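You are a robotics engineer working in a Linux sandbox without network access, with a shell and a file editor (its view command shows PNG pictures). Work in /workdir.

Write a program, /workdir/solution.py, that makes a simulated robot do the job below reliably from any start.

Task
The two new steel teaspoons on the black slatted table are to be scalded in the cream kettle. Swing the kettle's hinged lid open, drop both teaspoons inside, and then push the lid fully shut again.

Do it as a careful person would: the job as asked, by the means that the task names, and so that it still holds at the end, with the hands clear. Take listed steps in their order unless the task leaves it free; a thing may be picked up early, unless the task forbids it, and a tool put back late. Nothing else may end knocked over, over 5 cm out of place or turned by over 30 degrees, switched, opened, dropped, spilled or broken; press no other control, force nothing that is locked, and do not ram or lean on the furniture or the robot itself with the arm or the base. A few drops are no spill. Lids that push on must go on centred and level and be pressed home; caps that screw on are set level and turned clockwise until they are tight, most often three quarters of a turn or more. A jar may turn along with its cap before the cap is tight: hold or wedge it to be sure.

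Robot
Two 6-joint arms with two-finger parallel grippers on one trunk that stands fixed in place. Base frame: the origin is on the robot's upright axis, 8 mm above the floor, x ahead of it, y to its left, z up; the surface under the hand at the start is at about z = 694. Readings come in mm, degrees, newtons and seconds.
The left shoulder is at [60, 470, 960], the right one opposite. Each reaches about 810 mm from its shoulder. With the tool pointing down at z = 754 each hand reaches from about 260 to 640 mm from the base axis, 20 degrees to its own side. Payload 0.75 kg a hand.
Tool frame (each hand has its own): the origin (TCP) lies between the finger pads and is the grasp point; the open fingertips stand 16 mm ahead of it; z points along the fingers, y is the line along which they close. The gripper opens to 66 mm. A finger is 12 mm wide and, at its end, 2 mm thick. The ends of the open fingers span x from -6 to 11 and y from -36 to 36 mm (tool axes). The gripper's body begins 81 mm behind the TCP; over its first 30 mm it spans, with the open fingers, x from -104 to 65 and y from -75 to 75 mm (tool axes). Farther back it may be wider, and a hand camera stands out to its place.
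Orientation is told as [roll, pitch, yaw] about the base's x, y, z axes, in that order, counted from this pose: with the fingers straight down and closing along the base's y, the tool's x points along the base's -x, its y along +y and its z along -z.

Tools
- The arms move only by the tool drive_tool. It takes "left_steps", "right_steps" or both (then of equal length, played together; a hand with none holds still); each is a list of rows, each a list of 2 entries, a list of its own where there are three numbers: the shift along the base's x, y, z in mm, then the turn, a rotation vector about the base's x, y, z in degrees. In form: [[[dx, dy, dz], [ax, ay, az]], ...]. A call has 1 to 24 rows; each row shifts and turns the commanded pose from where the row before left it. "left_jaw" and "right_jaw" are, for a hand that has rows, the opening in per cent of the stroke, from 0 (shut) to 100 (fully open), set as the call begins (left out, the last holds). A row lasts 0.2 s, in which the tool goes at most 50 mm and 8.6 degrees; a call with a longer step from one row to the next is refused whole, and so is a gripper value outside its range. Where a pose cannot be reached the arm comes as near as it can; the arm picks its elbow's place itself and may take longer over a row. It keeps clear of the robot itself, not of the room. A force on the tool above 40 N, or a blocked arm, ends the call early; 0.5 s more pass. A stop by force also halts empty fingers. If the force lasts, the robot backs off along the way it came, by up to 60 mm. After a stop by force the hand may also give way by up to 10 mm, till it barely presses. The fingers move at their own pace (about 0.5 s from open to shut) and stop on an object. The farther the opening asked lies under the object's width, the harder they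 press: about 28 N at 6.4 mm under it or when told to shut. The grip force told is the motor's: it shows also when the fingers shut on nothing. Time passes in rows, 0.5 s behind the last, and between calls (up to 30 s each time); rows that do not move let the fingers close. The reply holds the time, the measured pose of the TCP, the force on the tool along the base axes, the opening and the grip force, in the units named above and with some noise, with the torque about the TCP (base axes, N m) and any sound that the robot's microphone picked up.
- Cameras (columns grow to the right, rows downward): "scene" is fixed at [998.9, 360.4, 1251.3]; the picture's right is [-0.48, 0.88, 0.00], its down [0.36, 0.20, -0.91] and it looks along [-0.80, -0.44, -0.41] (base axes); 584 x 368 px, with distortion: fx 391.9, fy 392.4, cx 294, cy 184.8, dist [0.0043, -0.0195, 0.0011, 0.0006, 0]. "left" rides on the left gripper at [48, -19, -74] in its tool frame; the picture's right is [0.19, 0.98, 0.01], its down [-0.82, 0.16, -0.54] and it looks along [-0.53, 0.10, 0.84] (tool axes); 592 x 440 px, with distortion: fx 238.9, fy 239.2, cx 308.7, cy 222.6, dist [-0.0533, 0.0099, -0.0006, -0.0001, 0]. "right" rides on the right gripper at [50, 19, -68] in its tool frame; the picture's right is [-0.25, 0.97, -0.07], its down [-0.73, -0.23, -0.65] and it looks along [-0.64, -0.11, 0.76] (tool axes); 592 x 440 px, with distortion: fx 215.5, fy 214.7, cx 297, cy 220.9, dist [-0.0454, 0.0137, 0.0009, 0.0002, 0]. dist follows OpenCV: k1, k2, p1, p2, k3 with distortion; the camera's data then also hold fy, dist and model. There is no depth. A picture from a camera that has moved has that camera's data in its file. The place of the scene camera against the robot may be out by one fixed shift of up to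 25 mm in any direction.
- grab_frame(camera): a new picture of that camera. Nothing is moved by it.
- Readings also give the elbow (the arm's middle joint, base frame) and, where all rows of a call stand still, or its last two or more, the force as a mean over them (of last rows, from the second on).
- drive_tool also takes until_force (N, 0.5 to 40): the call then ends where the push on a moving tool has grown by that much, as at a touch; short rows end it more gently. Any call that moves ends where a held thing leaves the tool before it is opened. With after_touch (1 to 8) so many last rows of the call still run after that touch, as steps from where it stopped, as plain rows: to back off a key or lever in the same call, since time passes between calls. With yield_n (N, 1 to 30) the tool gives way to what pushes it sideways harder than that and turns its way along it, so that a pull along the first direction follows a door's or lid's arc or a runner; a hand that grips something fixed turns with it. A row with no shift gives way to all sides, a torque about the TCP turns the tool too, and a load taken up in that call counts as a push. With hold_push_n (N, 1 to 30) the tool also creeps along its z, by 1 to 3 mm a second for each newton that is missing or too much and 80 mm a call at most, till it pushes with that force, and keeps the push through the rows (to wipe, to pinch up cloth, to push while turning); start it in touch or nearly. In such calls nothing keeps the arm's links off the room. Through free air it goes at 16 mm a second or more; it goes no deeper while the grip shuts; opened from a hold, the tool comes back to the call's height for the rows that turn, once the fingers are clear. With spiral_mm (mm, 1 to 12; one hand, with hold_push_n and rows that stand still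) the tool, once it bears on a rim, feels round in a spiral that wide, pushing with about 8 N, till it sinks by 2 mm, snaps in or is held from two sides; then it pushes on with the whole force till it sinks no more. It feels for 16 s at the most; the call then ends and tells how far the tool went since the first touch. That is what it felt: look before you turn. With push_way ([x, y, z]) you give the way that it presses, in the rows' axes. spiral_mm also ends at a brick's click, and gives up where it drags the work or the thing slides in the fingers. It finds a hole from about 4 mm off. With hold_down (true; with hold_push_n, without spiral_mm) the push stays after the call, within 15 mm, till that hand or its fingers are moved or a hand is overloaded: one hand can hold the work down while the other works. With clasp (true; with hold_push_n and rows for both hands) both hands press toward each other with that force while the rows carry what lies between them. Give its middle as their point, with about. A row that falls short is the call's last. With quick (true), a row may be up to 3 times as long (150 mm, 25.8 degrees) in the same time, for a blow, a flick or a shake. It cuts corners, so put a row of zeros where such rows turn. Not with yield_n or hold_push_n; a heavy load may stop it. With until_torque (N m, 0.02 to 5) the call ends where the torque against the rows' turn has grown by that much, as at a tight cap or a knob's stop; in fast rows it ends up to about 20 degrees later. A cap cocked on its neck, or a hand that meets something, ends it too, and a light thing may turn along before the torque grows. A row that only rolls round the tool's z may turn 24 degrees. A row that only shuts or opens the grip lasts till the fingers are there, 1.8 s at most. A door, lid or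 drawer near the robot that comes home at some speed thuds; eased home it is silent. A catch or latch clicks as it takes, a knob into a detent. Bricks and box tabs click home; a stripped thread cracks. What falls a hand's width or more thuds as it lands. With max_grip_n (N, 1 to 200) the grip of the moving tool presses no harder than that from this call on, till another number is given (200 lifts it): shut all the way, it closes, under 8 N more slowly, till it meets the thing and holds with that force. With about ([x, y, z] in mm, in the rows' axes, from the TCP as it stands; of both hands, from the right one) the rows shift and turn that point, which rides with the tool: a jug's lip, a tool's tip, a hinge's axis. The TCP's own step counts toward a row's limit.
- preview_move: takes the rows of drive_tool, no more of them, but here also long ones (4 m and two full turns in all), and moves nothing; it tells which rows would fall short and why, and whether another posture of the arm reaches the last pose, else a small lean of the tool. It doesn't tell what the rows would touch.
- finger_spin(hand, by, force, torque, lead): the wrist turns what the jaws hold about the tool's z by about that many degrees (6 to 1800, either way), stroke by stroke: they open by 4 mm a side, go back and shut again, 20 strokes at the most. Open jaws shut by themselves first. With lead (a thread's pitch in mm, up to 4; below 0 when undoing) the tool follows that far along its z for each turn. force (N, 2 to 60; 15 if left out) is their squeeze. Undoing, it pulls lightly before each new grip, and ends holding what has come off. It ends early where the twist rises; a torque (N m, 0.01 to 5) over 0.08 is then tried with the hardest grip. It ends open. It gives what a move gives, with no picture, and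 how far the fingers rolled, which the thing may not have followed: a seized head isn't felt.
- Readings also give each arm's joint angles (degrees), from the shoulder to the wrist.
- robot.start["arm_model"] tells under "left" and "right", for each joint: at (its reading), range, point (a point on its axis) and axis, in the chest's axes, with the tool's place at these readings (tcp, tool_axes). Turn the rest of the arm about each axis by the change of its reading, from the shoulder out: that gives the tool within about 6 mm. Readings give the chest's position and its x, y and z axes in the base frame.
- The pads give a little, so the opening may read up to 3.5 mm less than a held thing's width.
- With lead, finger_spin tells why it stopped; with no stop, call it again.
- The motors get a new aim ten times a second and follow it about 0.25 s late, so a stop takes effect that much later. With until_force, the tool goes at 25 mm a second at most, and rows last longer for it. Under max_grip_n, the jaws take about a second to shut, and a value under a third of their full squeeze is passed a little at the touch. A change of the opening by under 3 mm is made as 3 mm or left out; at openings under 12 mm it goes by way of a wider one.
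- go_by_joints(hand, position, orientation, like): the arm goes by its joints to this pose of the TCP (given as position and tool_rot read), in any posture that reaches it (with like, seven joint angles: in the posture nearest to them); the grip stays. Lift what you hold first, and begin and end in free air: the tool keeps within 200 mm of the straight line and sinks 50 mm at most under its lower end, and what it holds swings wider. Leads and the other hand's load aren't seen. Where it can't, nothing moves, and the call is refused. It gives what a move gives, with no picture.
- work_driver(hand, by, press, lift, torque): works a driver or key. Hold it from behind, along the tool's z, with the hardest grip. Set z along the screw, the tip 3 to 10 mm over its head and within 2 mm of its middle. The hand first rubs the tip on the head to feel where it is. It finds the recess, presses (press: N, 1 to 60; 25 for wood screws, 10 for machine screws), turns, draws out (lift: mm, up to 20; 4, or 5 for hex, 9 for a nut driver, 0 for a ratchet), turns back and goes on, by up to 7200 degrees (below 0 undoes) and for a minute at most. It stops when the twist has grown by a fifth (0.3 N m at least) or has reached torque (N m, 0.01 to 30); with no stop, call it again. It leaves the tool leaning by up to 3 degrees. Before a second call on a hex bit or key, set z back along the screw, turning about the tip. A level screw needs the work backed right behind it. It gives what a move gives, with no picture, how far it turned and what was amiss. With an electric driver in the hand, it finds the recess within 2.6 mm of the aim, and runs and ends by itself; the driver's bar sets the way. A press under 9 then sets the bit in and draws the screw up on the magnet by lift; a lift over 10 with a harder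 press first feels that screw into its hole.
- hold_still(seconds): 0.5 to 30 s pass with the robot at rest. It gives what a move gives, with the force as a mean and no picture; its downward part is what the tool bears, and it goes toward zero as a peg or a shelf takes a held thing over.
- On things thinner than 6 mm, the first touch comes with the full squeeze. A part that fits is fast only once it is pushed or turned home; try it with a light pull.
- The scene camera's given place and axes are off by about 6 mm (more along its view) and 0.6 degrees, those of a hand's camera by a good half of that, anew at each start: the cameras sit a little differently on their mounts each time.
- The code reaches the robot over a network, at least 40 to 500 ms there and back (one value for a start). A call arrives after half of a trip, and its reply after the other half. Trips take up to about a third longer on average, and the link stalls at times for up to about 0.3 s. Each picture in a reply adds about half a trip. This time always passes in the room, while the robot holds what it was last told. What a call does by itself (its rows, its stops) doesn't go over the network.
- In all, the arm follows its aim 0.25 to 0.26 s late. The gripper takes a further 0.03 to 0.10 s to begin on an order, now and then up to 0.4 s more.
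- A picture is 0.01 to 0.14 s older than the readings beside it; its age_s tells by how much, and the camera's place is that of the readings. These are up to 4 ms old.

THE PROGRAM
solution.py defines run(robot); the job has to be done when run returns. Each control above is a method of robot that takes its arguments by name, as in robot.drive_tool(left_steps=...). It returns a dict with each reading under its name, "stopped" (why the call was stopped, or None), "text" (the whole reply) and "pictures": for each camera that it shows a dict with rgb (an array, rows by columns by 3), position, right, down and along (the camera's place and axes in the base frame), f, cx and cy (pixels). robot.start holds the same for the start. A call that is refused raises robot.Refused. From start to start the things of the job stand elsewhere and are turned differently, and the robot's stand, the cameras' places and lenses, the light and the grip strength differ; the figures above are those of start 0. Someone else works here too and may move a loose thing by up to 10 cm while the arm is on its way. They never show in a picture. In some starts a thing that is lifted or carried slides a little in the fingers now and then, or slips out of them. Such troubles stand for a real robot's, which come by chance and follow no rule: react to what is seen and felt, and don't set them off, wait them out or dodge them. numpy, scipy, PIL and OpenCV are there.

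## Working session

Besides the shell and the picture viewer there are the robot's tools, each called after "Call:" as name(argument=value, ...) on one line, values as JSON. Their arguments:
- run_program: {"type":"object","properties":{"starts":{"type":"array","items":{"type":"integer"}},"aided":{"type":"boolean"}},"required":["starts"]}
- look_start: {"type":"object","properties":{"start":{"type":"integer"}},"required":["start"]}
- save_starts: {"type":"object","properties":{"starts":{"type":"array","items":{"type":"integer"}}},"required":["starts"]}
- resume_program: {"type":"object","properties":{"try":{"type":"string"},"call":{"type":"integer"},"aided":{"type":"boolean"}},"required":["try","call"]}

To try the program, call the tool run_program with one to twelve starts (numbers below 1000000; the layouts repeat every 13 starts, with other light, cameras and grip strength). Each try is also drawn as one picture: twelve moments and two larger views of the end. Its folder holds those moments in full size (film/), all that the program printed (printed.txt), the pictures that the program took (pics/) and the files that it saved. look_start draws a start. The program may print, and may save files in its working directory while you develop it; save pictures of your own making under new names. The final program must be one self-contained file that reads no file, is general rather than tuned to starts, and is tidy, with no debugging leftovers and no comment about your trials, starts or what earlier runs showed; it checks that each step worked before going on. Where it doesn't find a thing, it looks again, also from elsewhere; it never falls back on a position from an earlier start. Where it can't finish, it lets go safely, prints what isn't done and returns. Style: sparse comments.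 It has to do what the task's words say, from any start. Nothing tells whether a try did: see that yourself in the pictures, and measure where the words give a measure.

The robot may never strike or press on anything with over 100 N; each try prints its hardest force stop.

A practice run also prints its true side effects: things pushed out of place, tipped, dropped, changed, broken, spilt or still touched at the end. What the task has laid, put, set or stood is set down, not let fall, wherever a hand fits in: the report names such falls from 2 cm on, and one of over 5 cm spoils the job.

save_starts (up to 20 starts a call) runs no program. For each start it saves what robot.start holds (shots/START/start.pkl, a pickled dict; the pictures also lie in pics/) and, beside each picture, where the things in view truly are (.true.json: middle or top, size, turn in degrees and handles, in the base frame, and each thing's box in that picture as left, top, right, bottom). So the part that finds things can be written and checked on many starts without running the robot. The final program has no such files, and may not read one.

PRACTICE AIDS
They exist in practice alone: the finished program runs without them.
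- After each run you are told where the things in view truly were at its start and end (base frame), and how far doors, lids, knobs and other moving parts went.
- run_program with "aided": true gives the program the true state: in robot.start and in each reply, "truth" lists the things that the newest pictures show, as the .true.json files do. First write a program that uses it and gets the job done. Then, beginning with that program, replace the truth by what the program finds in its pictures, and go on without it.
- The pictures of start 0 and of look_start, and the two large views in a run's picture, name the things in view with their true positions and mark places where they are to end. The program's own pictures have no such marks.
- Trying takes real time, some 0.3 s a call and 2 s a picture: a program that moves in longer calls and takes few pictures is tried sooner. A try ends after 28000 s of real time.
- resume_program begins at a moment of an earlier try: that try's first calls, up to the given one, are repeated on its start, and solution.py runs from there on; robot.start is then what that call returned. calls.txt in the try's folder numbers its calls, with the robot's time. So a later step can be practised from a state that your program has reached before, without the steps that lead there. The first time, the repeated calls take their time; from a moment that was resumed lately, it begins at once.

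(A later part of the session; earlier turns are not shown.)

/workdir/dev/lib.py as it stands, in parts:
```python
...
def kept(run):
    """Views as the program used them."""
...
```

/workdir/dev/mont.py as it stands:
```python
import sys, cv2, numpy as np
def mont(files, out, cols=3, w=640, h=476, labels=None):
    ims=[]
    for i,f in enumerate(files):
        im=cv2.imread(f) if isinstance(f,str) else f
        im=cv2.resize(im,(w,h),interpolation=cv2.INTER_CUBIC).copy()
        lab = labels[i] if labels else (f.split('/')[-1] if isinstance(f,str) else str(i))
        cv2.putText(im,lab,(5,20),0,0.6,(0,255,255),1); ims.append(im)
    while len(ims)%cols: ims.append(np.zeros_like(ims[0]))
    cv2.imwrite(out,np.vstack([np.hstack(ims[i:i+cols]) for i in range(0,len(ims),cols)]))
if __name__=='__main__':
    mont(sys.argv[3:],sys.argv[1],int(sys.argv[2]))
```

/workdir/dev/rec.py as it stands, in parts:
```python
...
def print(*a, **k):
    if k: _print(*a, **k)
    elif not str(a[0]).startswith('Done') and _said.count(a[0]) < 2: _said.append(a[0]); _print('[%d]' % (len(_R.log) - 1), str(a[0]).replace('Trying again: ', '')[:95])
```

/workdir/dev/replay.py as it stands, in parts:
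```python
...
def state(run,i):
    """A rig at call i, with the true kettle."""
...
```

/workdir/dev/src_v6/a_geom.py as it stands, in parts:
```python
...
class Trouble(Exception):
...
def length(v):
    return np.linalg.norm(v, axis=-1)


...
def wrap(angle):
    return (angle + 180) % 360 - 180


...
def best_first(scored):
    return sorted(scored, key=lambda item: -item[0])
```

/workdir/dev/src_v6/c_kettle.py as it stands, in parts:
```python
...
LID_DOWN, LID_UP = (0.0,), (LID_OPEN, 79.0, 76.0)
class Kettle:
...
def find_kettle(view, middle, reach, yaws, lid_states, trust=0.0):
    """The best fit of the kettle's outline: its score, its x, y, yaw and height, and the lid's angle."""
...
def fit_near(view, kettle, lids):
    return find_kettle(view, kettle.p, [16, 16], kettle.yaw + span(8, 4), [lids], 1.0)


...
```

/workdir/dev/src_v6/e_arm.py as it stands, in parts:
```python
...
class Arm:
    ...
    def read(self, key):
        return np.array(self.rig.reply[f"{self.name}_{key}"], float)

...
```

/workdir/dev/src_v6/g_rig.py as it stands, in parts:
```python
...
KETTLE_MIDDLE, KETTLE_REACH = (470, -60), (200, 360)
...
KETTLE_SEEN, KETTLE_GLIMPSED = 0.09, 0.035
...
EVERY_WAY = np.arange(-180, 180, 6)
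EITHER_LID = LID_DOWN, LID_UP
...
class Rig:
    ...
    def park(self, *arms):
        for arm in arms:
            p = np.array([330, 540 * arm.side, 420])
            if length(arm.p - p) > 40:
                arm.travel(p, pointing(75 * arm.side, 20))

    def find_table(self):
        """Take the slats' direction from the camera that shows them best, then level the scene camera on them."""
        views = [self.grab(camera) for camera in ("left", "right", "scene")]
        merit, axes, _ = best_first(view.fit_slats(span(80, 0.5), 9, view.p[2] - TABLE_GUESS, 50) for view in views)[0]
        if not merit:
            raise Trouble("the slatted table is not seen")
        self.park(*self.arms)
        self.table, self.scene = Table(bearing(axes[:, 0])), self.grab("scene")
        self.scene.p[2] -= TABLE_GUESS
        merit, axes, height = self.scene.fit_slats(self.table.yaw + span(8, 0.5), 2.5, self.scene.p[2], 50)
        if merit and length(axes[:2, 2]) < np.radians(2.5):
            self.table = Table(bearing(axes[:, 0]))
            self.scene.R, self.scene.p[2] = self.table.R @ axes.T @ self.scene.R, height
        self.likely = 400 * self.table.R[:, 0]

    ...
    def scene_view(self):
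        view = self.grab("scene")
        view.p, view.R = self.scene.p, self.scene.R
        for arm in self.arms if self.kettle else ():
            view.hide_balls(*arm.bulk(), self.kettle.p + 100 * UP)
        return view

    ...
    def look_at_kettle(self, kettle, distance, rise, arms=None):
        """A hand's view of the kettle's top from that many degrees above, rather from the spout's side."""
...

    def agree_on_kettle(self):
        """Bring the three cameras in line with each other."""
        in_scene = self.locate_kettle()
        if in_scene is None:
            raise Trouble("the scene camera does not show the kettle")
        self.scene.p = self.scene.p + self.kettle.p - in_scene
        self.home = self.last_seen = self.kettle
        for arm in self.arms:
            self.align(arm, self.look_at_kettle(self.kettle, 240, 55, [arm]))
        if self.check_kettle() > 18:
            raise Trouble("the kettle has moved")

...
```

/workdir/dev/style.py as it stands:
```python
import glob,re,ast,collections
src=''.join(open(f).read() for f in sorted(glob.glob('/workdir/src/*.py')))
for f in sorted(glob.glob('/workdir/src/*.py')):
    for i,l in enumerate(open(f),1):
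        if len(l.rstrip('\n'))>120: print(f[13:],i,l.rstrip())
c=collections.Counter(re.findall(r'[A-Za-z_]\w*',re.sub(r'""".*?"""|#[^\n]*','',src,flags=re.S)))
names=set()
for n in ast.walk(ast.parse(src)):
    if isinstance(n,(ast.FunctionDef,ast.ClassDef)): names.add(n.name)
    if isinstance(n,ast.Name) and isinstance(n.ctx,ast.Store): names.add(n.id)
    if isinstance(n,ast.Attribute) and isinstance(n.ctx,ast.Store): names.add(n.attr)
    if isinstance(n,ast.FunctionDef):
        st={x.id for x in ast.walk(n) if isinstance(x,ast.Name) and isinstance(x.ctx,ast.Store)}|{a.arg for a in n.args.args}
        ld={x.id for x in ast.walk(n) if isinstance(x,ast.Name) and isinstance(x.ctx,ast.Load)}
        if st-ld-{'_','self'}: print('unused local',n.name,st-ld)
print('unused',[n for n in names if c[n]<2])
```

```bash
cd /workdir && cat src/e_arm.py src/f_plan.py
```

```text
# Arms

STROKE = 66.0
FINGERTIP = np.array([3.5, 0.0, 16.0])
PLATFORM_FRONT, PLATFORM_TOP, PLATFORM_BOTTOM = 200.0, 840.0, 760.0
CLUTTER_HEIGHT = 40.0
CRANK = 11.23
LIMITS = np.array([[-125, -60, 42, -125, 12, -170], [125, 66, 160, 125, 122, 170]])
DETOURS = grid([0, -12, 12, -25, 25], [0, -4, -8, -16, -30, -48], [0, 12, 30], [0], [0, 25], [0])
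# How far the joints' readings and the camera's three axes tend to be out.
DOUBTS = np.array([1.5, 0.6, 0.8, 3, 2, 3, 0.4, 0.4, 0.4])
# How far a joint's aim has to lead it before friction lets it move.
SLACK = np.array([0.12, 1.3, 0.35, 0.0, 0.13, 0.0])
# Degrees that a joint gives per N m.
GIVE = np.array([0.5, 0.33, 0.2, 1.0, 0.5, 1.0])
# Balls (x, y, z, radius in tool axes) that enclose one finger and the rest of the hand.
FINGER_BALLS = np.array([[3.5, 2, 11, 5], [2, 5, -2, 9], [1, 8, -17, 14], [0, 13, -36, 21], [0, 16, -62, 27]])
HAND_BALLS = np.array([[0, 48, -92, 27], [0, -48, -92, 27], [0, 0, -105, 36], [0, 0, -150, 38], [0, 0, -195, 38],
                       [-50, 0, -105, 26], [-82, 0, -102, 29], [45, 0, -86, 28]])


class Arm:
    def __init__(self, rig, name, table_z):
        self.rig, self.name = rig, name
        model = rig.robot.start["arm_model"][name]
        points = np.array(model["point"])
        self.shoulder = points[1] + rig.reply["chest position"]
        self.side = np.sign(self.shoulder[1])
        self.upper, self.fore, self.hand = length(np.diff([*points[1::2], model["tcp"]], axis=0))
        self.origin, self.offsets, self.mount_turn, self.sightings = table_z * UP, np.zeros(6), np.zeros(3), []
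        self.lead, self.strained, self.trim = np.zeros(6), 0.0, 0.0
        self.eye = self.way_out = self.hold = self.picked_at = None
        self.load = ()

    def read(self, key):
        return np.array(self.rig.reply[f"{self.name}_{key}"], float)

    @property
    def told(self):
        """The tool's pose as the motors tell it."""
        R = Rotation.from_euler("xyz", self.read("tool_rot"), degrees=True).as_matrix()
        return self.read("position"), R @ pointing(0)

    @property
    def q(self):
        p, R = self.told
        return self.joints(p - self.origin, R) + self.offsets

    @property
    def p(self):
        return self.links(self.q)[2]

    @property
    def R(self):
        return self.links(self.q)[3]

    @property
    def opening(self):
        return float(self.read("gripper_width"))

    @property
    def push(self):
        return float(self.read("wrist_force")[2])

    def joints(self, p, R):
        wrist = p + self.origin - self.hand * R[..., 2] - self.shoulder
        reach = length(wrist)
        bend = np.arccos(np.clip((reach ** 2 - self.upper ** 2 - self.fore ** 2) / (2 * self.upper * self.fore), -1, 1))
        lift = np.arccos(wrist[..., 2] / reach) - np.angle(self.upper + self.fore * np.exp(1j * bend))
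        waist, shoulder, elbow = bearing(wrist), np.degrees(lift) - CRANK, np.degrees(bend) + CRANK
        W = inverse(about("z", waist) @ about("y", shoulder + elbow)) @ R
        pitch = np.degrees(np.arccos(np.clip(W[..., 2, 2], -1, 1)))
        return np.stack([waist, shoulder, elbow, bearing(W[..., 2]), pitch, bearing(W[..., 2, :] * [-1, 1, 1])], -1)

    def links(self, q):
        """Elbow, wrist, TCP and tool axes at these joint angles."""
        waist = about("z", q[..., 0])
        fore = waist @ about("y", q[..., 1] + q[..., 2])
        R = fore @ about("z", q[..., 3]) @ about("y", q[..., 4]) @ about("z", q[..., 5])
        elbow = self.shoulder - self.origin + self.upper * (waist @ about("y", q[..., 1] + CRANK))[..., 2]
        wrist = elbow + self.fore * fore[..., 2]
        return elbow, wrist, wrist + self.hand * R[..., 2], R

    def camera(self, q, mount_turn):
        p, R = self.links(q)[2:]
        R = R @ turn(mount_turn)
        return p + R @ self.eye.p, R @ self.eye.R

    def learn(self, axes, height):
        """Fit the joints' offsets and the table's height to the camera's axes and heights seen so far."""
        self.sightings.append((self.q - self.offsets, axes, height))
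        readings, axes, heights = map(np.array, zip(*self.sightings))

        def residuals(v):
            p, R = self.camera(readings + v[:6], v[6:9])
            return np.r_[turn_of(R @ inverse(axes)).ravel() / 0.25, (p[:, 2] - v[9] - heights) / 1.5, v[:9] / DOUBTS]

        guess = np.r_[self.offsets, self.mount_turn, 0]
        v = least_squares(residuals, guess, loss="soft_l1", x_scale=np.r_[DOUBTS, 10]).x
        self.offsets, self.mount_turn, self.origin = v[:6], v[6:9], self.origin + v[9] * UP

    def ease(self, p, R):
        """Degrees to the nearest joint limit; negative where the pose is out of reach."""
        q = self.joints(p, R) - self.offsets
        return np.minimum(q - LIMITS[0], LIMITS[1] - q).min(-1)

    def balls(self, q, opening=None, load=()):
        """Middles and radii of balls round the forearm and hand, and the fingers if their opening is given."""
        elbow, wrist, p, R = self.links(q)
        parts = [HAND_BALLS, np.reshape(load, (-1, 4))]
        if opening is not None:
            parts += [(FINGER_BALLS + [0, opening / 2, 0, 0]) * [1, side, 1, 1] for side in (1, -1)]
        parts = np.vstack(parts)
        fore = wrist[..., None, :] + np.linspace(0.2, 0.8, 4)[:, None] * (elbow - wrist)[..., None, :]
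        return np.concatenate([fore, p[..., None, :] + parts[:, :3] @ inverse(R)], -2), np.r_[[38] * 4, parts[:, 3]]

    def bulk(self):
        return self.balls(self.q, self.opening)

    def clearance(self, q, obstacle, opening=None, load=()):
        middles, radii = self.balls(q, opening, load)
        x, z = middles[..., 0], middles[..., 2] + self.origin[2]
        platform = np.hypot(np.maximum(x - PLATFORM_FRONT, 0), z - np.clip(z, PLATFORM_BOTTOM, PLATFORM_TOP))
        return (np.minimum(obstacle(middles), platform) - radii).min(-1)

    def call(self, rows, **options):
        self.rig.reply = self.rig.listen(self.rig.robot.drive_tool(**{f"{self.name}_steps": rows}, **options))
        if self.rig.reply["stopped"]:
            self.lead, self.strained = np.zeros(6), 0.0
            raise Trouble(self.rig.reply["stopped"].split(";")[0])

    def grip(self, opening, force=200):
        self.call([STILL] * 4, max_grip_n=force, **{f"{self.name}_jaw": 100 * opening / STROKE})

    def open_to(self, opening):
        if abs(self.opening - opening) > 4:
            self.grip(opening)

    def divided(self, path, pace):
        """Joint waypoints at most pace mm and 7 degrees of the tool apart."""
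        points = [path[0]]
        for a, b in zip(path, path[1:]):
            p, R = self.links(np.linspace(a, b, 9))[2:]
            steps = 8 * max(length(np.diff(p, axis=0)).max() / pace, length(turn_of(R[1:] @ inverse(R[:-1]))).max() / 7)
            points += list(np.linspace(a, b, int(steps) + 2)[1:])
        return np.array(points)

    def rows(self, path):
        p, R = self.links(path - self.offsets)[2:]
        rows = []
        for shift, spin in zip(np.diff(p, axis=0), turn_of(R[1:] @ inverse(R[:-1]))):
            n = int(max(length(shift) / 48, length(spin) / 8.4)) + 1
            rows += [[(shift / n).tolist(), (spin / n).tolist()]] * n
        return rows

    def drive(self, path, pace):
        path = self.divided([self.q, *path], pace)
        leads = [self.lead]
        for step in np.diff(path, axis=0):
            leads.append(np.clip(leads[-1] + 4 * step, -SLACK, SLACK))
        rows = self.rows(path + leads) + [STILL]
        self.lead = np.zeros(6)
        for i in range(0, len(rows), 24):
            self.call(rows[i:i + 24])
        self.lead = leads[-1]

    def line(self, p, R=None, pace=20.0):
        R = self.R if R is None else R
        shares = np.linspace(0, 1, int(length(p - self.p) / 18) + 2)[1:, None]
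        self.drive(self.joints(self.p + shares * (p - self.p), turn(shares * turn_of(R @ self.R.T)) @ self.R), pace)

    def settle(self, p, R, within=1.5, pace=20.0):
        for _ in range(5):
            if length(p - self.p) < within and length(turn_of(R @ self.R.T)) < within + 0.5:
                break
            self.line(p, R, pace)

    def strain(self, force):
        """Pull upward by about that many newtons more, or press down if negative."""
        levers = np.degrees(self.links(self.q + np.eye(6))[2] - self.p)[:, 2] / 1000
        self.call(self.rows(np.linspace(self.q, self.q + force * levers * GIVE, 3)) + [STILL] * 2)
        self.lead = np.sign(force * levers) * SLACK
        self.strained += force

    def relax(self):
        while abs(self.strained) > 1:
            self.strain(-np.clip(self.strained, -12, 12))
            self.lead = -self.lead

    def press(self, force, done=lambda: False):
        """Bear down till it is done or the force reads that much. Returns whether something took the push."""
        lowest = self.p[2] - 25
        for _ in range(18):
            self.strain(-3.0)
            if done() or self.push > force:
                return True
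            if self.p[2] < lowest:
                break
        return False

    def travel(self, p, R, pace=36.0):
        """Go to a pose through free air, raising, drawing in and swinging the arm as far as the way needs it."""
        def gaps(q):
            things = self.clearance(q, lambda points: self.rig.from_things(points, self), self.opening, self.load)
            table = self.clearance(q, lambda points: points[..., 2] - CLUTTER_HEIGHT, self.opening, self.load)
            return np.stack([things, table], -1)

        def room(*path):
            """What is left over the wanted gaps, which narrow toward the way's ends."""
            q = self.divided(path, 15)
            wanted = end_gaps - 3 + 0.25 * length(self.links(q)[2] - ends)[..., None]
            return (gaps(q) - wanted.min(0, initial=35)).min()

        def risk(q):
            """A load is carried low and over the table."""
            if not len(self.load):
                return 0
            tool = self.links(q)[2]
            return [0.1, 1] @ np.maximum([tool[:, 2] - max(p[2], self.p[2]), 40 - self.rig.table.from_edge(tool)], 0)

        start, end = self.q, self.joints(p, R)
        ends, end_gaps = np.array([[self.p], [p]]), gaps(np.array([[start], [end]]))
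        for wanted in (0, -8, -20):
            if room(start, end) >= wanted:
                return self.drive([end], pace)
            outs, ins = ([via for via in np.clip(q + DETOURS, *LIMITS) if room(q, via) >= wanted] for q in (start, end))
            first, second = np.reshape(list(product(outs, ins)), (-1, 2, 6)).swapaxes(0, 1)
            cost = length(first - start) + length(second - end) + sum(map(risk, np.linspace(first, second, 3)))
            for i in np.argsort(cost)[:3000]:
                if room(first[i], second[i]) >= wanted:
                    return self.drive([first[i], second[i], end], pace)
        raise Trouble(f"no free way for the {self.name} arm")


# Choosing poses

KNOB_IN_TOOL = np.array([3.5, 0.0, 5.0])
HANDLE_IN_TOOL = np.array([3.5, 0.0, 3.0])
HANDLE = np.array([84.0, 0.0, 178.0])
SPOUT = np.array([-66.0, 0.0, 196.0])
KNOB_OPENING, HANDLE_OPENING, SPOON_OPENING, DROP_OPENING = 45.0, 52.0, 28.0, 46.0
SPOON_IN_SIGHT = np.array([-30.0, 0.0, 95.0])
SPOON_GRIP = -15.0
HOLDING_BACK = 55.0
KNOB_REACH = 750.0
RELAY_COST = 2.5


def shortfall(value, wanted):
    """A cost that starts below the wanted margin and forbids a negative one."""
    return np.where(value < 0, np.inf, (np.maximum(wanted - value, 0) / wanted) ** 2)


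def from_balls(points, middles, radii):
    return (length(points[..., None, :] - middles) - radii).min(-1)


def pose_cost(arm, p, R, obstacle, opening=None, load=()):
    cost = shortfall(arm.ease(p, R), 15)
    ok = np.isfinite(cost)
    cost[ok] += shortfall(arm.clearance(arm.joints(p[ok], R[ok]), obstacle, opening, load) - 5, 20)
    return cost


def knob_pose(kettle, hold, angle, back=0.0):
    """The tool on the knob. A hold is its twist, its lean against the lid, and how that changes as the lid opens."""
    twist, lean, change = np.transpose(hold)
    R = kettle.lid_axes(angle) @ pointing(twist, lean + change * angle / LID_OPEN)
    return kettle.on_lid(KNOB, angle) - R @ (KNOB_IN_TOOL + back * UP), R


def knob_holds(arm, kettle, top):
    """Costs and holds for swinging the lid between shut and that angle, best first.

    A knob that has to turn in the fingers drags the kettle along, and a stretched arm has little feel.
    """
    changes = span(50, 10)
    twist, lean, change = grid(np.arange(-180, 180, 15), span(60, 10), changes).T
    holds = np.stack([twist, lean, change], 1)
    cost = (change / 40) ** 2 + np.sin(np.radians(twist)) ** 2 * (top / 400 + np.abs(change) / 50)
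    cost += 0.6 * (lean / 60) ** 2 + 0.6 * ((lean + change) / 70) ** 4
    q = np.array([arm.joints(*knob_pose(kettle, holds, angle)) for angle in np.linspace(0, top + 3, 7)])
    cost += shortfall(60 - np.abs(np.diff(q, axis=0)).max((0, 2)), 30) + 2 * shortfall(q[0, :, 2] - 48, 24)
    for angle, back in [(0, 50), (top, 45)] + [(angle, 0) for angle in np.linspace(0, top, int(top / 30) + 2)]:
        ok = np.isfinite(cost)
        cost[ok] += pose_cost(arm, *knob_pose(kettle, holds[ok], angle, back), kettle.with_lid(angle).distance)
    best = cost.reshape(-1, len(changes)).argmin(1) + np.arange(0, len(cost), len(changes))
    best = best[np.argsort(cost[best])]
    return cost[best], holds[best]


def plan_swing(arms, kettle, top):
    """The cost, the arm and its hold."""
    options = [(costs[0], arm, holds[0]) for arm in arms for costs, holds in [knob_holds(arm, kettle, top)]]
    return min(options, key=lambda option: option[0])


def spout_pose(kettle, R, back=0.0):
    """The tool with its tips on the spout, R being in the kettle's axes."""
    return kettle.p + kettle.R @ SPOUT - kettle.R @ R @ FINGERTIP + back * UP, kettle.R @ R


def handle_pose(kettle, R, back=0.0):
    return kettle.p + kettle.R @ HANDLE - kettle.R @ R @ (HANDLE_IN_TOOL + back * UP), kettle.R @ R


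def slant_cost(R):
    """Fingers down and camera up is best."""
    return 0.3 * (1 + R[:, 2, 2]) + 0.1 * (1 - R[:, 2, 0]) ** 2


def spout_ways(arm, kettle):
    yaw, lean, spin = grid(span(90, 10), np.arange(20, 61, 10), [0, 90, 180, 270]).T
    ways = pointing(yaw, lean) @ about("z", spin)
    cost = sum(pose_cost(arm, *spout_pose(kettle, ways, back), kettle.distance) for back in (0, HOLDING_BACK))
    off_lid = arm.clearance(arm.joints(*spout_pose(kettle, ways, -6)), lambda points: kettle.from_lid(points, 8), 0)
    return cost + slant_cost(ways) + shortfall(off_lid - 6, 10), ways


def plan_opening(arms, kettle, limit=np.inf):
    """Which arm swings the lid and how, and how the other one holds the spout down; None if that costs over limit."""
    plan = None
    for holder, puller in (arms, arms[::-1]):
        if length((kettle.p - puller.shoulder)[:2]) > KNOB_REACH:
            continue
        cost, ways = spout_ways(holder, kettle)
        if cost.min() >= limit:
            continue
        q = np.stack([holder.joints(*spout_pose(kettle, ways, back)) for back in (0, HOLDING_BACK)], 1)
        for hold_cost, hold in zip(*knob_holds(puller, kettle, LID_OPEN)):
            ok = np.flatnonzero(hold_cost + cost < limit)
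            if not len(ok):
                break
            sweep = [puller.joints(*knob_pose(kettle, hold, angle, back))
                     for angle, back in ((0, 0), (LID_AJAR, 0), (0, 50))]
            middles, radii = puller.balls(np.array(sweep), KNOB_OPENING)
            room = holder.clearance(q[ok], lambda points: from_balls(points, np.vstack(middles), np.tile(radii, 3)), 0)
            total = hold_cost + cost[ok] + shortfall(room.min(1) - 5, 30)
            if total.min() < limit:
                limit, plan = total.min(), (puller, hold, holder, ways[ok[total.argmin()]])
    return plan


def plan_slide(arms, kettle, goal):
    """The arm and its way of pinching the handle to slide the kettle to goal, or None."""
    roll, flip, lean = grid(span(50, 10), [0, 180], span(50, 10)).T
    ways, options = about("x", roll) @ pointing(flip, lean), []
    poses = [handle_pose(kettle.toward(goal, share), ways) for share in np.linspace(0, 1, 11)]
    poses += [handle_pose(end, ways, HOLDING_BACK) for end in (kettle, goal)]
    for arm in arms:
        cost = slant_cost(ways) + pose_cost(arm, *poses[0], kettle.distance)
        cost += np.max([pose_cost(arm, *pose, lambda points: points[..., 2]) for pose in poses], 0)
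        options.append((-cost.min(), arm, ways[cost.argmin()]))
    merit, arm, way = best_first(options)[0]
    return (arm, way) if np.isfinite(merit) else None


def handier_place(arms, kettle, table, obstacles):
    """The nearest free place where the arms can open the kettle and, if possible, the far one can fill it."""
    far, fallback = max(arms, key=lambda arm: length(arm.shoulder - kettle.p)), None
    moves = grid(np.arange(10, 261, 25), span(80, 20), span(140, 20))
    for distance, veer, spin in moves[np.argsort(length(moves / [50, 70, 40]))]:
        goal = Kettle(*(kettle.p + distance * heading(bearing(far.shoulder - kettle.p) + veer))[:2], kettle.yaw + spin)
        room = [kettle.toward(goal, share).from_body(obstacles).min(initial=20) for share in np.linspace(0, 1, 10)]
        if table.from_edge(goal.p) < min(table.from_edge(kettle.p), 80) or min(room) < room[0] - 1:
            continue
        fills = plan_drop(far, goal.with_lid(LID_OPEN), spoon_balls(np.zeros(4)))[0] < 0.8 * RELAY_COST
        if (fills or not fallback) and plan_opening(arms, goal, 1.3) and plan_slide(arms, kettle, goal):
            if fills:
                return goal
            fallback = goal
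    return fallback


def plan_look(arm, target, distance, worth, obstacle):
    """The cost and pose of a look at target; worth rates cameras by their places and a test of what they see."""
    yaw, lean, side, aim = grid(np.arange(-180, 180, 15), np.arange(-30, 81, 10), span(30, 15), [5, 17, 29]).T
    R = pointing(yaw, lean, side)
    p = target - (R @ (arm.eye.p + distance * about("y", -aim)[..., 2])[..., None])[..., 0]
    cost = pose_cost(arm, p, R, obstacle, STROKE) + (arm.joints(p, R)[:, 5] / 300) ** 2
    p, R, cost = (values[np.isfinite(cost)] for values in (p, R, cost))
    if not len(cost):
        return np.inf, None, None
    cost -= 5 * worth(p + R @ arm.eye.p, lambda points: arm.eye.sees((points - p[:, None]) @ R))
    return cost.min(), p[cost.argmin()], R[cost.argmin()]


def clear_sight(cameras, cells, kettle):
    """How well each camera resolves each spot of the table, from 0 to 1, the kettle hiding some."""
    rays = cameras[:, None] - cells
    hidden = [length((cells + rays * z / rays[..., 2:] - kettle.p)[..., :2]) < 85 for z in (0, 100, 200)]
    return np.minimum(rays[..., 2] * 450 ** 2 / length(rays) ** 3, 1) * ~np.any(hidden, 0)


def spoon_pose(place, hold):
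    """The tool on a spoon's handle. A hold is its flip and twist against the spoon, its lean and its sideways tilt."""
    (x, y, yaw), (flip, twist, lean, side) = np.transpose(place), np.transpose(hold)
    R = pointing(yaw + flip + twist, lean, side)
    lift = 3.0 + np.abs(R[..., 2, :2]) @ [5, SPOON_OPENING / 2 - 4]
    return np.stack(np.broadcast_arrays(x, y, lift), -1) + SPOON_GRIP * heading(yaw) - R @ FINGERTIP, R


def spoon_look_pose(place, hold):
    R = spoon_pose(place, hold)[1]
    return place * [1, 1, 0] - R @ SPOON_IN_SIGHT, R


def spoon_balls(hold):
    """Balls round a held spoon from its handle's end to its bowl, in tool axes."""
    p, R = spoon_pose(np.zeros(3), hold * [1, 0, 1, 1])
    return np.column_stack([(SPOON_BALLS[:, :3] - p) @ R, SPOON_BALLS[:, 3]])


def spoon_cost(arm, place, hold, obstacle):
    p, R = spoon_pose(place, hold)
    cost = pose_cost(arm, p, R, obstacle, SPOON_OPENING) + pose_cost(arm, p, R, lambda points: points[..., 2] - 25)
    cost += pose_cost(arm, p + 40 * UP, R, obstacle, SPOON_OPENING)
    return cost + ((hold[..., 1:] / [40, 40, 18]) ** 2).sum(-1)


def spoon_holds(arm, place, obstacle):
    """The cost and the best hold for each way round."""
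    best = []
    for flip in (0, 180):
        holds = grid([flip], span(40, 10), span(50, 5), span(20, 5))
        look_cost = pose_cost(arm, *spoon_look_pose(place, holds), obstacle, STROKE)
        cost = spoon_cost(arm, place, holds, obstacle) + np.minimum(look_cost, 3)
        best += [(cost.min(), holds[cost.argmin()])] if np.isfinite(cost.min()) else []
    return best


def plan_drop(arm, kettle, load):
    """The cost, the tool's places above and in the mouth, and its axes, with the spoon hanging steeply."""
    ahead = bearing(kettle.p - arm.shoulder)
    yaw, lean, spin = grid(ahead + span(90, 15), np.arange(20, 91, 10), np.arange(-180, 180, 15)).T
    R = pointing(yaw, lean) @ about("z", spin)
    slope = np.degrees(np.arcsin(np.abs(R[:, 2] @ unit(load[-1, :3] - load[0, :3]))))
    i, dx, dy, depth = grid(np.flatnonzero(slope > 52), [-24, -12, 0, 12], span(24, 12), [8, 20, 35]).T
    R, slope = R[i.astype(int)], slope[i.astype(int)]
    ends = load[[0, -1], :3] @ inverse(R)
    p = kettle.p + np.stack([dx, dy, RIM + 8 - depth - ends[..., 2].min(1)], 1) @ kettle.R.T - ends.mean(1) * [1, 1, 0]
    above = p + (depth + 25)[:, None] * UP
    spread = length((p[:, None] + ends - kettle.p)[..., :2]).max(1)
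    cost = shortfall(50 - spread, 35) + ((90 - slope) / 60) ** 2 + ((35 - depth) / 50) ** 2
    for place in (p, above):
        ok = np.isfinite(cost)
        cost[ok] += pose_cost(arm, place[ok], R[ok], kettle.distance, DROP_OPENING, load)
    best = cost.argmin()
    return cost[best], above[best], p[best], R[best]


def plan_relay(giver, taker, hold, kettle, table, obstacles):
    """A free place on the table where one arm can lay its spoon for the other, or None."""
    places = grid(np.arange(PLATFORM_FRONT + 100, 520, 20), span(200, 20), np.arange(-180, 180, 15))
    spoon = placed(SPOON_BALLS[:, :3], places)
    room = np.minimum(kettle.distance(spoon) - 20, table.from_edge(spoon) + 10)
    if len(obstacles):
        room = np.minimum(room, cKDTree(obstacles).query(spoon)[0])
    cost = shortfall(room.min(1) - 25, 40) + 0.4 * np.cos(np.radians(places[:, 2])) ** 8
    places, cost = places[np.isfinite(cost)], cost[np.isfinite(cost)]
    cost += spoon_cost(giver, places, hold, kettle.distance)
    new_holds = grid([0, 180], [0], span(15, 15), [0])
    cost += np.min([spoon_cost(taker, places, new_hold, kettle.distance) for new_hold in new_holds], 0)
    return places[cost.argmin()] if np.isfinite(cost).any() else None
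```

```bash
cd /workdir && cat src/d_spoon.py; cat dev/mk.sh dev/dbg.py dev/ver.py; cat dev/lib.py
```

```text
# A teaspoon, in its own axes: x from its middle toward the bowl. Its place is x, y and yaw.

BOWL = np.array([48.8, 0.0, 8.4])
# Half width and height above the table along the handle.
SPOON_HANDLE = np.array([[-68, -55, -35, -15, 5, 15, 25],
                         [4.4, 4.4, 4, 3, 2.3, 2.3, 3.2],
                         [2.6, 4.7, 8.2, 12, 13, 13.5, 10]])
SPOON_BALLS = np.array([[-63, 0, 3, 7], [-40, 0, 7, 6], [-15, 0, 11, 6],
                        [10, 0, 12, 6], [38, 0, 6, 14], [58, 0, 6, 13]])


def spoon_outline():
    """The bowl's rim and the handle's two edges, all anticlockwise."""
    oval = heading(np.linspace(-160, 160, 36))
    bowl = oval * [22.3, 14.6, 0] * (1 - oval[:, :1] * [0, 0.15, 0]) + BOWL
    x = np.linspace(24, -69, 22)
    edge = np.stack([x, *(np.interp(x, SPOON_HANDLE[0], row) for row in SPOON_HANDLE[1:])], 1)
    return bowl, edge, edge[::-1] * [1, -1, 1]


def spoon_score(view, places, blur):
    """Is there an edge with something bright inside it all round the outline?"""
    starts, ends = segments(spoon_outline())
    outward = unit(np.cross(ends - starts, UP))
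    inside = view.project(placed(starts - np.where(starts[:, :1] > 26, 5, 2) * outward, places))
    outside = view.project(placed(starts + 6 * outward, places))
    gleam = np.clip(sample(view.log, inside) - sample(view.log, outside), -0.15, 0.3) * sample(view.clear, outside)
    return weakest_first(view.support(placed(starts, places), placed(ends, places), blur) + gleam, 11, 0.8)


def steel_bonus(view, place):
    """Steel is brighter than the slats and glints in the bowl; a gap between slats runs on past the handle's end."""
    def level(points, share):
        return np.percentile(sample(view.log, view.project(placed(np.vstack(points), place))), share)

    bowl, left, right = spoon_outline()
    inside = [BOWL + (bowl - BOWL) * scale for scale in (0.2, 0.45, 0.7, 0.9)]
    outside = [BOWL + (bowl - BOWL) * scale for scale in (1.35, 1.6)]
    glint = min(level(inside, 95) - level(inside, 40), 0.6)
    bright = [level(inside, 35) - level(outside, 65),
              level([left * [1, y, 1] for y in (-0.5, 0, 0.5)], 30) - level([left + [0, 7, 0], right - [0, 7, 0]], 65)]
    beyond = segments([np.linspace([-76, y, 2], [-130, y, 0], 12) for y in (-3.5, 3.5)])
    fan = place + grid([0], [0], span(2, 0.5))
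    runs_on = view.support(*(placed(points, fan) for points in beyond), 1.0).mean(1).max(initial=0)
    return np.clip(bright, -0.2, 0.4) @ [0.3, 0.15] + 0.45 * glint - 0.35 * runs_on


def bright_ovals(view, middle, reach, count):
    """Spots on the table that could be a spoon's bowl."""
    cell = 2.0
    table = patch(middle, np.add(reach, 32), cell, BOWL[2])
    clear = cv2.erode(view.sees(table).astype(np.float32), np.ones((5, 5)))
    if not clear.any():
        return []
    flat = sample(view.log, view.project(table))
    ground = cv2.medianBlur((flat * 45).astype(np.uint8), 41) / np.float32(45)
    layers = blurred(np.dstack([edge_field(flat, clear), clear * np.clip(3 * (flat - ground), 0, 1)]), 0.8)
    best = 0
    for yaw in range(0, 360, 24):
        rim = ((spoon_outline()[0] - BOWL) @ about("z", yaw))[:, :2] / cell + 16
        shape = cv2.fillPoly(np.zeros((33, 33), np.uint8), [(16 * rim).astype(np.int32)], 255, cv2.LINE_AA, 4)
        shape = shape / np.float32(255)
        pattern = np.dstack([edge_field(shape, np.ones_like(shape)), shape - blurred(shape, 3)])
        best = np.maximum(best, cv2.matchTemplate(layers, pattern, cv2.TM_CCORR))
    peaks = (best == cv2.dilate(best, np.ones((9, 9)))) & (best > 1)
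    return table[16:-16, 16:-16][peaks][np.argsort(-best[peaks])[:count]]


def overlap(a, b):
    apart = length(placed(SPOON_BALLS[:, :3], a)[0, :, None] - placed(SPOON_BALLS[:, :3], b)[0])
    return apart[-2:, -2:].min() < 15 or (apart.min(1) < 15).sum() >= 4


def distinct(fits):
    kept = []
    for score, place in best_first(fits):
        if not any(overlap(place, other) for _, other in kept):
            kept.append((score, place))
    return kept


def fit_spoon(view, place):
    blur = view.blur_for(2.0, [*place[:2], 0])
    place, _ = climb(lambda rows: spoon_score(view, rows, blur), place, 2.0, 2)
    place, score = climb(lambda rows: spoon_score(view, rows, 0.6) - (rows[:, 3] / 25) ** 2, np.r_[place, 0], 1.0, 3)
    return score + steel_bonus(view, place[:3]), place[:3]


def find_spoons(view, middle, reach):
    """Scores and places of what looks like a teaspoon, best first."""
    yaws, rough = np.arange(-180, 180, 2.0), []
    for spot in bright_ovals(view, middle, reach, 60):
        places = np.column_stack([(spot - BOWL[0] * heading(yaws))[:, :2], yaws])
        scores = spoon_score(view, places, view.blur_for(2.0, spot))
        peaks = (scores > np.roll(scores, 1)) & (scores > np.roll(scores, -1))
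        rough += best_first(zip(scores[peaks], places[peaks]))[:3]
    fits = [fit_spoon(view, place) for _, place in best_first(rough)[:36]]
    for (_, place), slide, flip in product(distinct(fits)[:3], span(16, 8), (0, 180)):
        fits.append(fit_spoon(view, place + slide * heading(place[2]) + [0, 0, flip]))
    return distinct(fits)


def pale_things(view, middle, reach):
    """Points of the table that something broad and pale covers."""
    table = patch(middle, reach, 3, 15)
    flat, seen = sample(view.log, view.project(table)), view.sees(table)
    pale = seen & (flat > np.median(flat[seen]) + 0.8)
    return table[::3, ::3][cv2.morphologyEx(pale.astype(np.uint8), cv2.MORPH_OPEN, np.ones((5, 5)))[::3, ::3] > 0]


def same_spoon(a, b):
    return length(a[:2] - b[:2]) < 30 and abs(wrap(a[2] - b[2])) < 15


def agreed(sightings):
    """Places from several views, weighted by how clearly and how often they showed."""
    ranked = []
    for place in (place for found in sightings for _, place in found):
        if not any(same_spoon(place, other) for _, other in ranked):
            weights = [max([score - 0.5 for score, other in found if same_spoon(place, other)], default=0)
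                       for found in sightings]
            ranked.append((sum(weights), place))
    return best_first(ranked)
#!/bin/bash
cd /workdir; cat src/*.py "$@" dev/rec.py > solution.py; python -m py_compile solution.py

np.set_printoptions(suppress=True, linewidth=220, precision=1)
_trace = open('trace.txt', 'w')
def _say(*a): print('[%d]' % (len(_R.log) - 1), *a, file=_trace, flush=True)
def _truth(name):
    o = _R.log[-1][2]
    return [t for t in o.get('truth') or [] if t['name'] == name]
def _s(x):
    if isinstance(x, Arm): return x.name
    if isinstance(x, Kettle): return 'K%s' % np.array([*x.p[:2], x.yaw, x.lid])
    if callable(x) or isinstance(x, (Rig, View)): return ''
    if isinstance(x, (tuple, list)): return '(' + ' '.join(_s(y) for y in x) + ')'
    if isinstance(x, float): return '%.2f' % x
    if isinstance(x, np.ndarray) and x.ndim > 1: return 'z%s' % (x[:, 2] * 10) if x.shape == (3, 3) else '..'
    return str(x)
def _wrap(cls, n, after=None):
    f = getattr(cls, n)
    def g(*a, **k):
        if not after: _say('>', n, *[_s(x) for x in a])
        r = f(*a, **k)
        if after: _say('  ', n, *[_s(x) for x in a[:1]], after(r, *a))
        return r
    setattr(cls, n, g)
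for _n in 'slide_kettle open_lid reach_knob swing pick lay_down deliver shut_lid put_kettle_back stand_back'.split():
    if hasattr(Job, _n): _wrap(Job, _n)
_wrap(Job, 'survey', lambda r, j, *a: _s(j.spoons))
_wrap(Job, 'unlatch', lambda r, j, a, *x: 'F %s' % a.read('wrist_force'))
_wrap(Job, 'pinch', lambda r, j, a, *x: a.opening)
_wrap(Arm, 'press', lambda r, a, *x: '%s F %s strained %.0f tip %s' % (r, a.read('wrist_force'), a.strained, a.p + a.R @ FINGERTIP))
_wrap(Arm, 'settle', lambda r, a, p, *x: 'off %s F %s w %.1f' % (a.p - p, a.read('wrist_force'), a.opening))
_wrap(Arm, 'learn', lambda r, a, axes, h: '%s %s %s res %s %.1f' % (a.offsets, a.mount_turn, a.origin, turn_of(a.camera(a.q, a.mount_turn)[1] @ axes.T), a.camera(a.q, a.mount_turn)[0][2] - h))
_wrap(Rig, 'align', lambda r, j, a, v: '%s %s' % (a.name, a.origin))
_drive = Arm.drive
_drives = []
def _d(a, path, pace):
    q0, l0 = a.q, a.lead.copy()
    _drive(a, path, pace)
    _drives.append((len(_R.log) - 1, a.name, pace, q0, l0, path[-1], a.q, a.links(path[-1])[2] - a.links(q0)[2], a.p - a.links(path[-1])[2], len(path), length((a.links(a.q)[1] - a.shoulder)[:2])))
    if pace == 5: _say('    drive', a.name, 'off', (a.p - a.links(path[-1])[2]) @ a.rig.kettle.R, 'dq', a.q - path[-1], 'lid', [t['now'] for t in _truth('kettle lid')], [t['tilt'] for t in _truth('kettle')])
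Arm.drive = _d
_views = []
_fk, _fs = find_kettle, find_spoons
def _keep(kind, view, *a):
    _views.append((kind, len(_R.log) - 1, view.p.copy(), view.R.copy(), np.packbits(view.clear > 0), a))
def find_kettle(view, *a):
    r = _fk(view, *a); t = _truth('kettle lid'); e = ''; _keep('kettle', view, *a)
    if t:
        yaw = bearing(np.array(t[0]['axis'])) - 90; c = np.array(t[0]['pivot']) - HINGE[0] * heading(yaw)
        e = 'err %s %.1f true lid %.1f' % (r[1][:2] - c[:2], wrap(r[1][2] - yaw), t[0]['now']) + ''.join(' TILT %s' % k['tilt'] for k in _truth('kettle') if k['tilt'])
    _say('    kettle', _R.log[-1][1].get('camera'), _s(r), e)
    return r
def find_spoons(view, *a):
    r = _fs(view, *a); _keep('spoons', view, *a)
    _say('    spoons', _R.log[-1][1].get('camera'), _s(r[:4]), [(t['centre'][:2], t['yaw']) for t in _truth('teaspoon')])
    return r
_run0 = run
def run(robot):
    import pickle
    try: _run0(robot)
    finally: pickle.dump(_views, open('views.pkl', 'wb')); pickle.dump(_drives, open('drives.pkl', 'wb'))
_wrap(Rig, 'calibrate', lambda r, j: 'yaw %.1f front %.0f scene %s' % (j.table.yaw, j.table.front, j.scene.p))
# per try: releases, sounds, tilt, top force reading, last true places of spoons against the kettle
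from lib import *
for d in sorted(glob.glob('/workdir/runs/'+sys.argv[1])):
    log=pickle.load(open(d+'/log.pkl','rb')); ev=[]; tilt=0; F=0; prev=log[0][2]; k=None; inside=0; lastT=None
    for i,(n,kw,o) in enumerate(log):
        T=o.get('truth') or []
        tilt=max([tilt]+[t['tilt'] for t in named(T,'kettle')])
        l=named(T,'kettle lid')
        if l: yaw=bearing(np.array(l[0]['axis']))-90; k=np.array(l[0]['pivot'])-HINGE[0]*heading(yaw)
        sp=[np.array(t['centre'])-k for t in named(T,'teaspoon')] if k is not None else []
        if any(length(s[:2])>70 or s[2]>-60 for s in sp): lastT=i
        inside=max(inside,sum(length(s[:2])<70 and s[2]<-60 for s in sp))
        if o.get('heard'): ev.append(f"{i}:{o['heard']}")
        if 'left_position' in o:
            for h in('left','right'):
                F=max(F,length(o[h+'_wrist_force']))
                if kw.get(h+'_jaw',0)>20 and 1.2<prev[h+'_gripper_width']<12.5: ev.append(f"{i}:{'drop' if o[h+'_position'][2]>850 else 'lay'}({prev[h+'_gripper_width']})")
            prev=o
    print(os.path.basename(d),'tilt',tilt,'F %.0f'%F,'in',inside,'last outside',lastT,'of',len(log),' '.join(ev))
from copy import copy
import glob, pickle, json, sys, os
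sys.path.insert(0,'/workdir/dev')
from mont import mont
exec(''.join(open(f).read() for f in sorted(glob.glob('/workdir/src/*.py'))))
np.set_printoptions(suppress=True,linewidth=220,precision=2)
def tool_R(rpy): return Rotation.from_euler('xyz', rpy, degrees=True).as_matrix() @ pointing(0)
def named(T, n): return [t for t in T if t['name'] == n]
def start(s):
    d = pickle.load(open(f'/workdir/shots/{s}/start.pkl', 'rb')); T = {}
    for c in ['scene', 'left', 'right']:
        for t in json.load(open(f'/workdir/shots/{s}/pics/000_{c}.true.json'))['things']: T[(t['name'], tuple(t['centre']))] = t
    d['truth'] = list(T.values()); return d
def frames(run):
    log=pickle.load(open(f'/workdir/runs/{run}/log.pkl','rb')); last=None; out=[]; shift={}
    for i,(n,kw,o) in enumerate(log):
        if 'left_position' in o: last=o
        if n=='grab_frame':
            h=kw['camera']; f=dict(i=i,cam=h,pic=o['pictures'][h],st=last,truth=o.get('truth'),truth0=log[0][2].get('truth'),run=run,cal=False)
            if h!='scene':
                f['p'],f['R'],f['w']=np.array(last[h+'_position']),tool_R(last[h+'_tool_rot']),last[h+'_gripper_width']
                if h not in shift:
                    if f['w']>60: shift[h]=View(f['pic']).finger_shift(f['p'],f['R'],f['w'])[0]
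                    continue
                f['shift']=shift[h]
            out.append(f)
    return out
_Y={}
def slatyaw(run):
    if run not in _Y:
        v=View(pickle.load(open(f'/workdir/runs/{run}/log.pkl','rb'))[0][2]['pictures']['scene']); v.level(v.p.copy(),717,50); _Y[run]=v.slat_yaw
    return _Y[run]
def view(f,z=702,doubt=35):
    v=View(f['pic'])
    if f['cam']=='scene': ok=v.level(v.p.copy(),z+15,50)
    else:
        v.p=v.p-f['R']@f['shift']; v.hide_fingers(f['p'],f['R'],f['w']); ok=v.level(f['p'],z,doubt,slatyaw(f['run']))
    return v if ok else None
def show(v,scale=1,g=.6):
    im=(255*(v.rgb/255.)**g).astype(np.uint8)[:,:,::-1].copy()
    return cv2.resize(im,None,fx=scale,fy=scale,interpolation=cv2.INTER_CUBIC)
def dots(im,v,P,scale=1,col=(0,0,255),r=12):
    for u in (v.project(np.asarray(P,float).reshape(-1,3))+.5)*scale-.5:
        if np.abs(u).max()<5000: cv2.circle(im,(int(u[0]*16),int(u[1]*16)),r,col,-1,cv2.LINE_AA,4)

def tkettle(T):
    l=named(T,'kettle lid')
    if not l: return None
    l=l[0]; return np.array([l['centre'][0],l['centre'][1],bearing(np.array(l['axis']))-90])
def loadviews(n='views5.pkl'):
    V=[]
    for d in pickle.load(open(n,'rb')):
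        v=View.__new__(View); v.__dict__=d; V.append(v)
    return V

def kept(run):
    """Views as the program used them."""
    log=pickle.load(open(f'/workdir/runs/{run}/log.pkl','rb')); out=[]
    for kind,i,p,R,clear,a in pickle.load(open(f'/workdir/runs/{run}/views.pkl','rb')):
        if log[i][0]!='grab_frame': continue
        if len(clear)*8<220000: i=max(j for j in range(i+1) if log[j][1].get('camera')=='scene')
        cam=log[i][1]['camera']; v=View(log[i][2]['pictures'][cam]); v.p,v.R=p,R
        v.clear=np.unpackbits(clear)[:v.log.size].reshape(v.log.shape).astype(np.float32)
        v.kind,v.i,v.cam,v.args,v.truth,v.name=kind,i,cam,a,log[i][2].get('truth') or [],f"{run.replace('_start','/')}.{i}"
        v.st=next(o for n,kw,o in log[i::-1] if 'left_position' in o)
        t=named(v.truth,'kettle lid'); v.k=None
        if t:
            yaw=bearing(np.array(t[0]['axis']))-90; c=np.array(t[0]['pivot'])-HINGE[0]*heading(yaw); v.k=np.array([c[0],c[1],yaw,0]); v.lid=t[0]['now']
        out.append(v)
    return out
def cropat(v,P,mark=None,f=1.15):
    im=show(v,2)
    if mark is not None: dots(im,v,mark,2)
    u=np.clip(v.project(P),0,v.log.shape[::-1])*2; m=(u.min(0)+u.max(0))/2; w=int(max(np.ptp(u,axis=0).max()*f,100)); return cv2.getRectSubPix(im,(min(w,1200),)*2,tuple(m))
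```

```bash
cd /workdir/dev && nproc && cat > t72.py <<'E'
from lib import *
from multiprocessing import Pool
import time
def work(run):
    V=kept(run); out=[]; scene=None
    for j,v in enumerate(V):
        if v.kind!='kettle': continue
        if v.cam=='scene' and len(v.args[3])==2: scene=v; sj=j
        if v.cam!='scene' and list(v.args[1])==[130,130] and v.args[3][0]==LID_DOWN and v.k is not None and scene is not None:
            g=find_kettle(scene,*scene.args)
            t0=time.process_time()
            near=[find_kettle(v,v.args[0],[130,130],EVERY_WAY,[l]) for l in EITHER_LID]
            far=[find_kettle(scene,p,[44,44],p[2:3],[[l]]) for _,p,l in near]
            old=np.array([a[0]+b[0] for a,b in zip(near,far)]); t1=time.process_time()
            best=best_first(near)[0][1]
            places=[near[0][1],near[1][1],np.r_[best[:2],g[1][2]]]
            new=[];ky=[]
            for lids in EITHER_LID:
                opts=[]
                for p in places:
                    a=fit_near(v,Kettle(*p[:3]),lids); b=find_kettle(scene,a[1],[44,44],a[1][2:3],[[a[2]]])
                    opts.append((a[0]+b[0],a,b))
                o=best_first(opts)[0]; new.append(o[0]); ky.append(o[1][1])
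            s=int(v.lid>60)
            out.append((v.name,v.lid,old[s]-old[1-s],new[s]-new[1-s],wrap(near[s][1][2]-v.k[2]),wrap(ky[s][2]-v.k[2]),length(near[s][1][:2]-ky[s][:2]),t1-t0,time.process_time()-t1))
    return out
if __name__=='__main__':
    runs=[os.path.basename(d) for g in sys.argv[1:] for d in sorted(glob.glob('/workdir/runs/'+g))]
    with Pool() as P: R=sum(P.map(work,runs,1),[])
    pickle.dump(R,open('t72.pkl','wb'))
    A=np.array([r[1:] for r in R]); print(len(A),'time',A[:,-2:].mean(0))
    for r in R:
        if min(r[2],r[3])<0.05 or abs(r[4])>6 or abs(r[5])>6: print(r[0],np.round(r[1:7],3).tolist())
E
OMP_NUM_THREADS=1 OPENBLAS_NUM_THREADS=1 timeout 570 python t72.py '033_*'
```

```text
2
126 time [1.59 4.03]
033/92.142 [75.5, -0.057, 0.139, -88.159, -0.409, 1.061]
033/93.214 [-0.0, 0.027, 0.031, -1.975, -2.225, 0.5]
```

```bash
cd /workdir/dev && cat ed.py && cat > e1.py <<'E'
from ed import *
s=open('/workdir/src/g_rig.py').read()
a=s.index("        self.park(*self.arms)\n        scene = self.scene_view()\n        score, place, lid = find_kettle(scene")
b=s.index("    def agree_on_kettle")
new='''        def in_both(near, lids):
            score, place, lid = fit_near(view, Kettle(*near[:3]), lids)
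            support, spot, _ = find_kettle(scene, place, [44, 44], place[2:3], [[lid]])
            return score + support, Kettle(*place[:3], lid), spot[[0, 1, 3]] if support > KETTLE_GLIMPSED else None

        self.park(*self.arms)
        scene = self.scene_view()
        score, place, lid = find_kettle(scene, self.table.place(*KETTLE_MIDDLE), KETTLE_REACH, EVERY_WAY, EITHER_LID)
        guesses = [Kettle(*place[:3], lid)] + [Kettle(*self.table.place(450, across)) for across in (-200, -20, 160)]
        self.kettle = guesses[0] if score > KETTLE_SEEN else self.kettle
        for guess in guesses:
            view = self.look_at_kettle(guess, 280, 55)
            first, second = best_first(find_kettle(view, guess.p, [130, 130], EVERY_WAY, [lids]) for lids in EITHER_LID)
            if first[0] > KETTLE_SEEN:
                break
        else:
            raise Trouble("the kettle is not found")
        places = first[1], second[1], [*first[1][:2], guess.yaw]
        totals, states, spots = zip(*(best_first(in_both(near, lids) for near in places)[0] for lids in EITHER_LID))
        if np.ptp(totals) < 0.035:
            self.kettle = states[1]
            view = self.look_at_kettle(self.kettle, 280, 30)
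            totals = np.add(totals, [fit_near(view, state, [state.lid])[0] for state in states])
        self.kettle = states[np.argmax(totals)]
        return spots[np.argmax(totals)]

'''
open('/workdir/src/g_rig.py','w').write(s[:a]+new+s[b:])
E
python e1.py && ./mk.sh dev/dbg.py && python style.py; (OMP_NUM_THREADS=1 OPENBLAS_NUM_THREADS=1 nohup python t72.py '032_*' '026_*' > t72.out 2>&1 &)
```

```text
def sub(f,*pairs):
    f='/workdir/src/'+f
    s=open(f).read()
    for a,b in pairs:
        assert a in s,(f,a)
        s=s.replace(a,b)
    open(f,'w').write(s)
def cut(f,a,b,new):
    f='/workdir/src/'+f
    s=open(f).read(); i=s.index(a); j=s.index(b,i) if b else len(s)
    open(f,'w').write(s[:i]+new+s[j:])
unused ['run']
```

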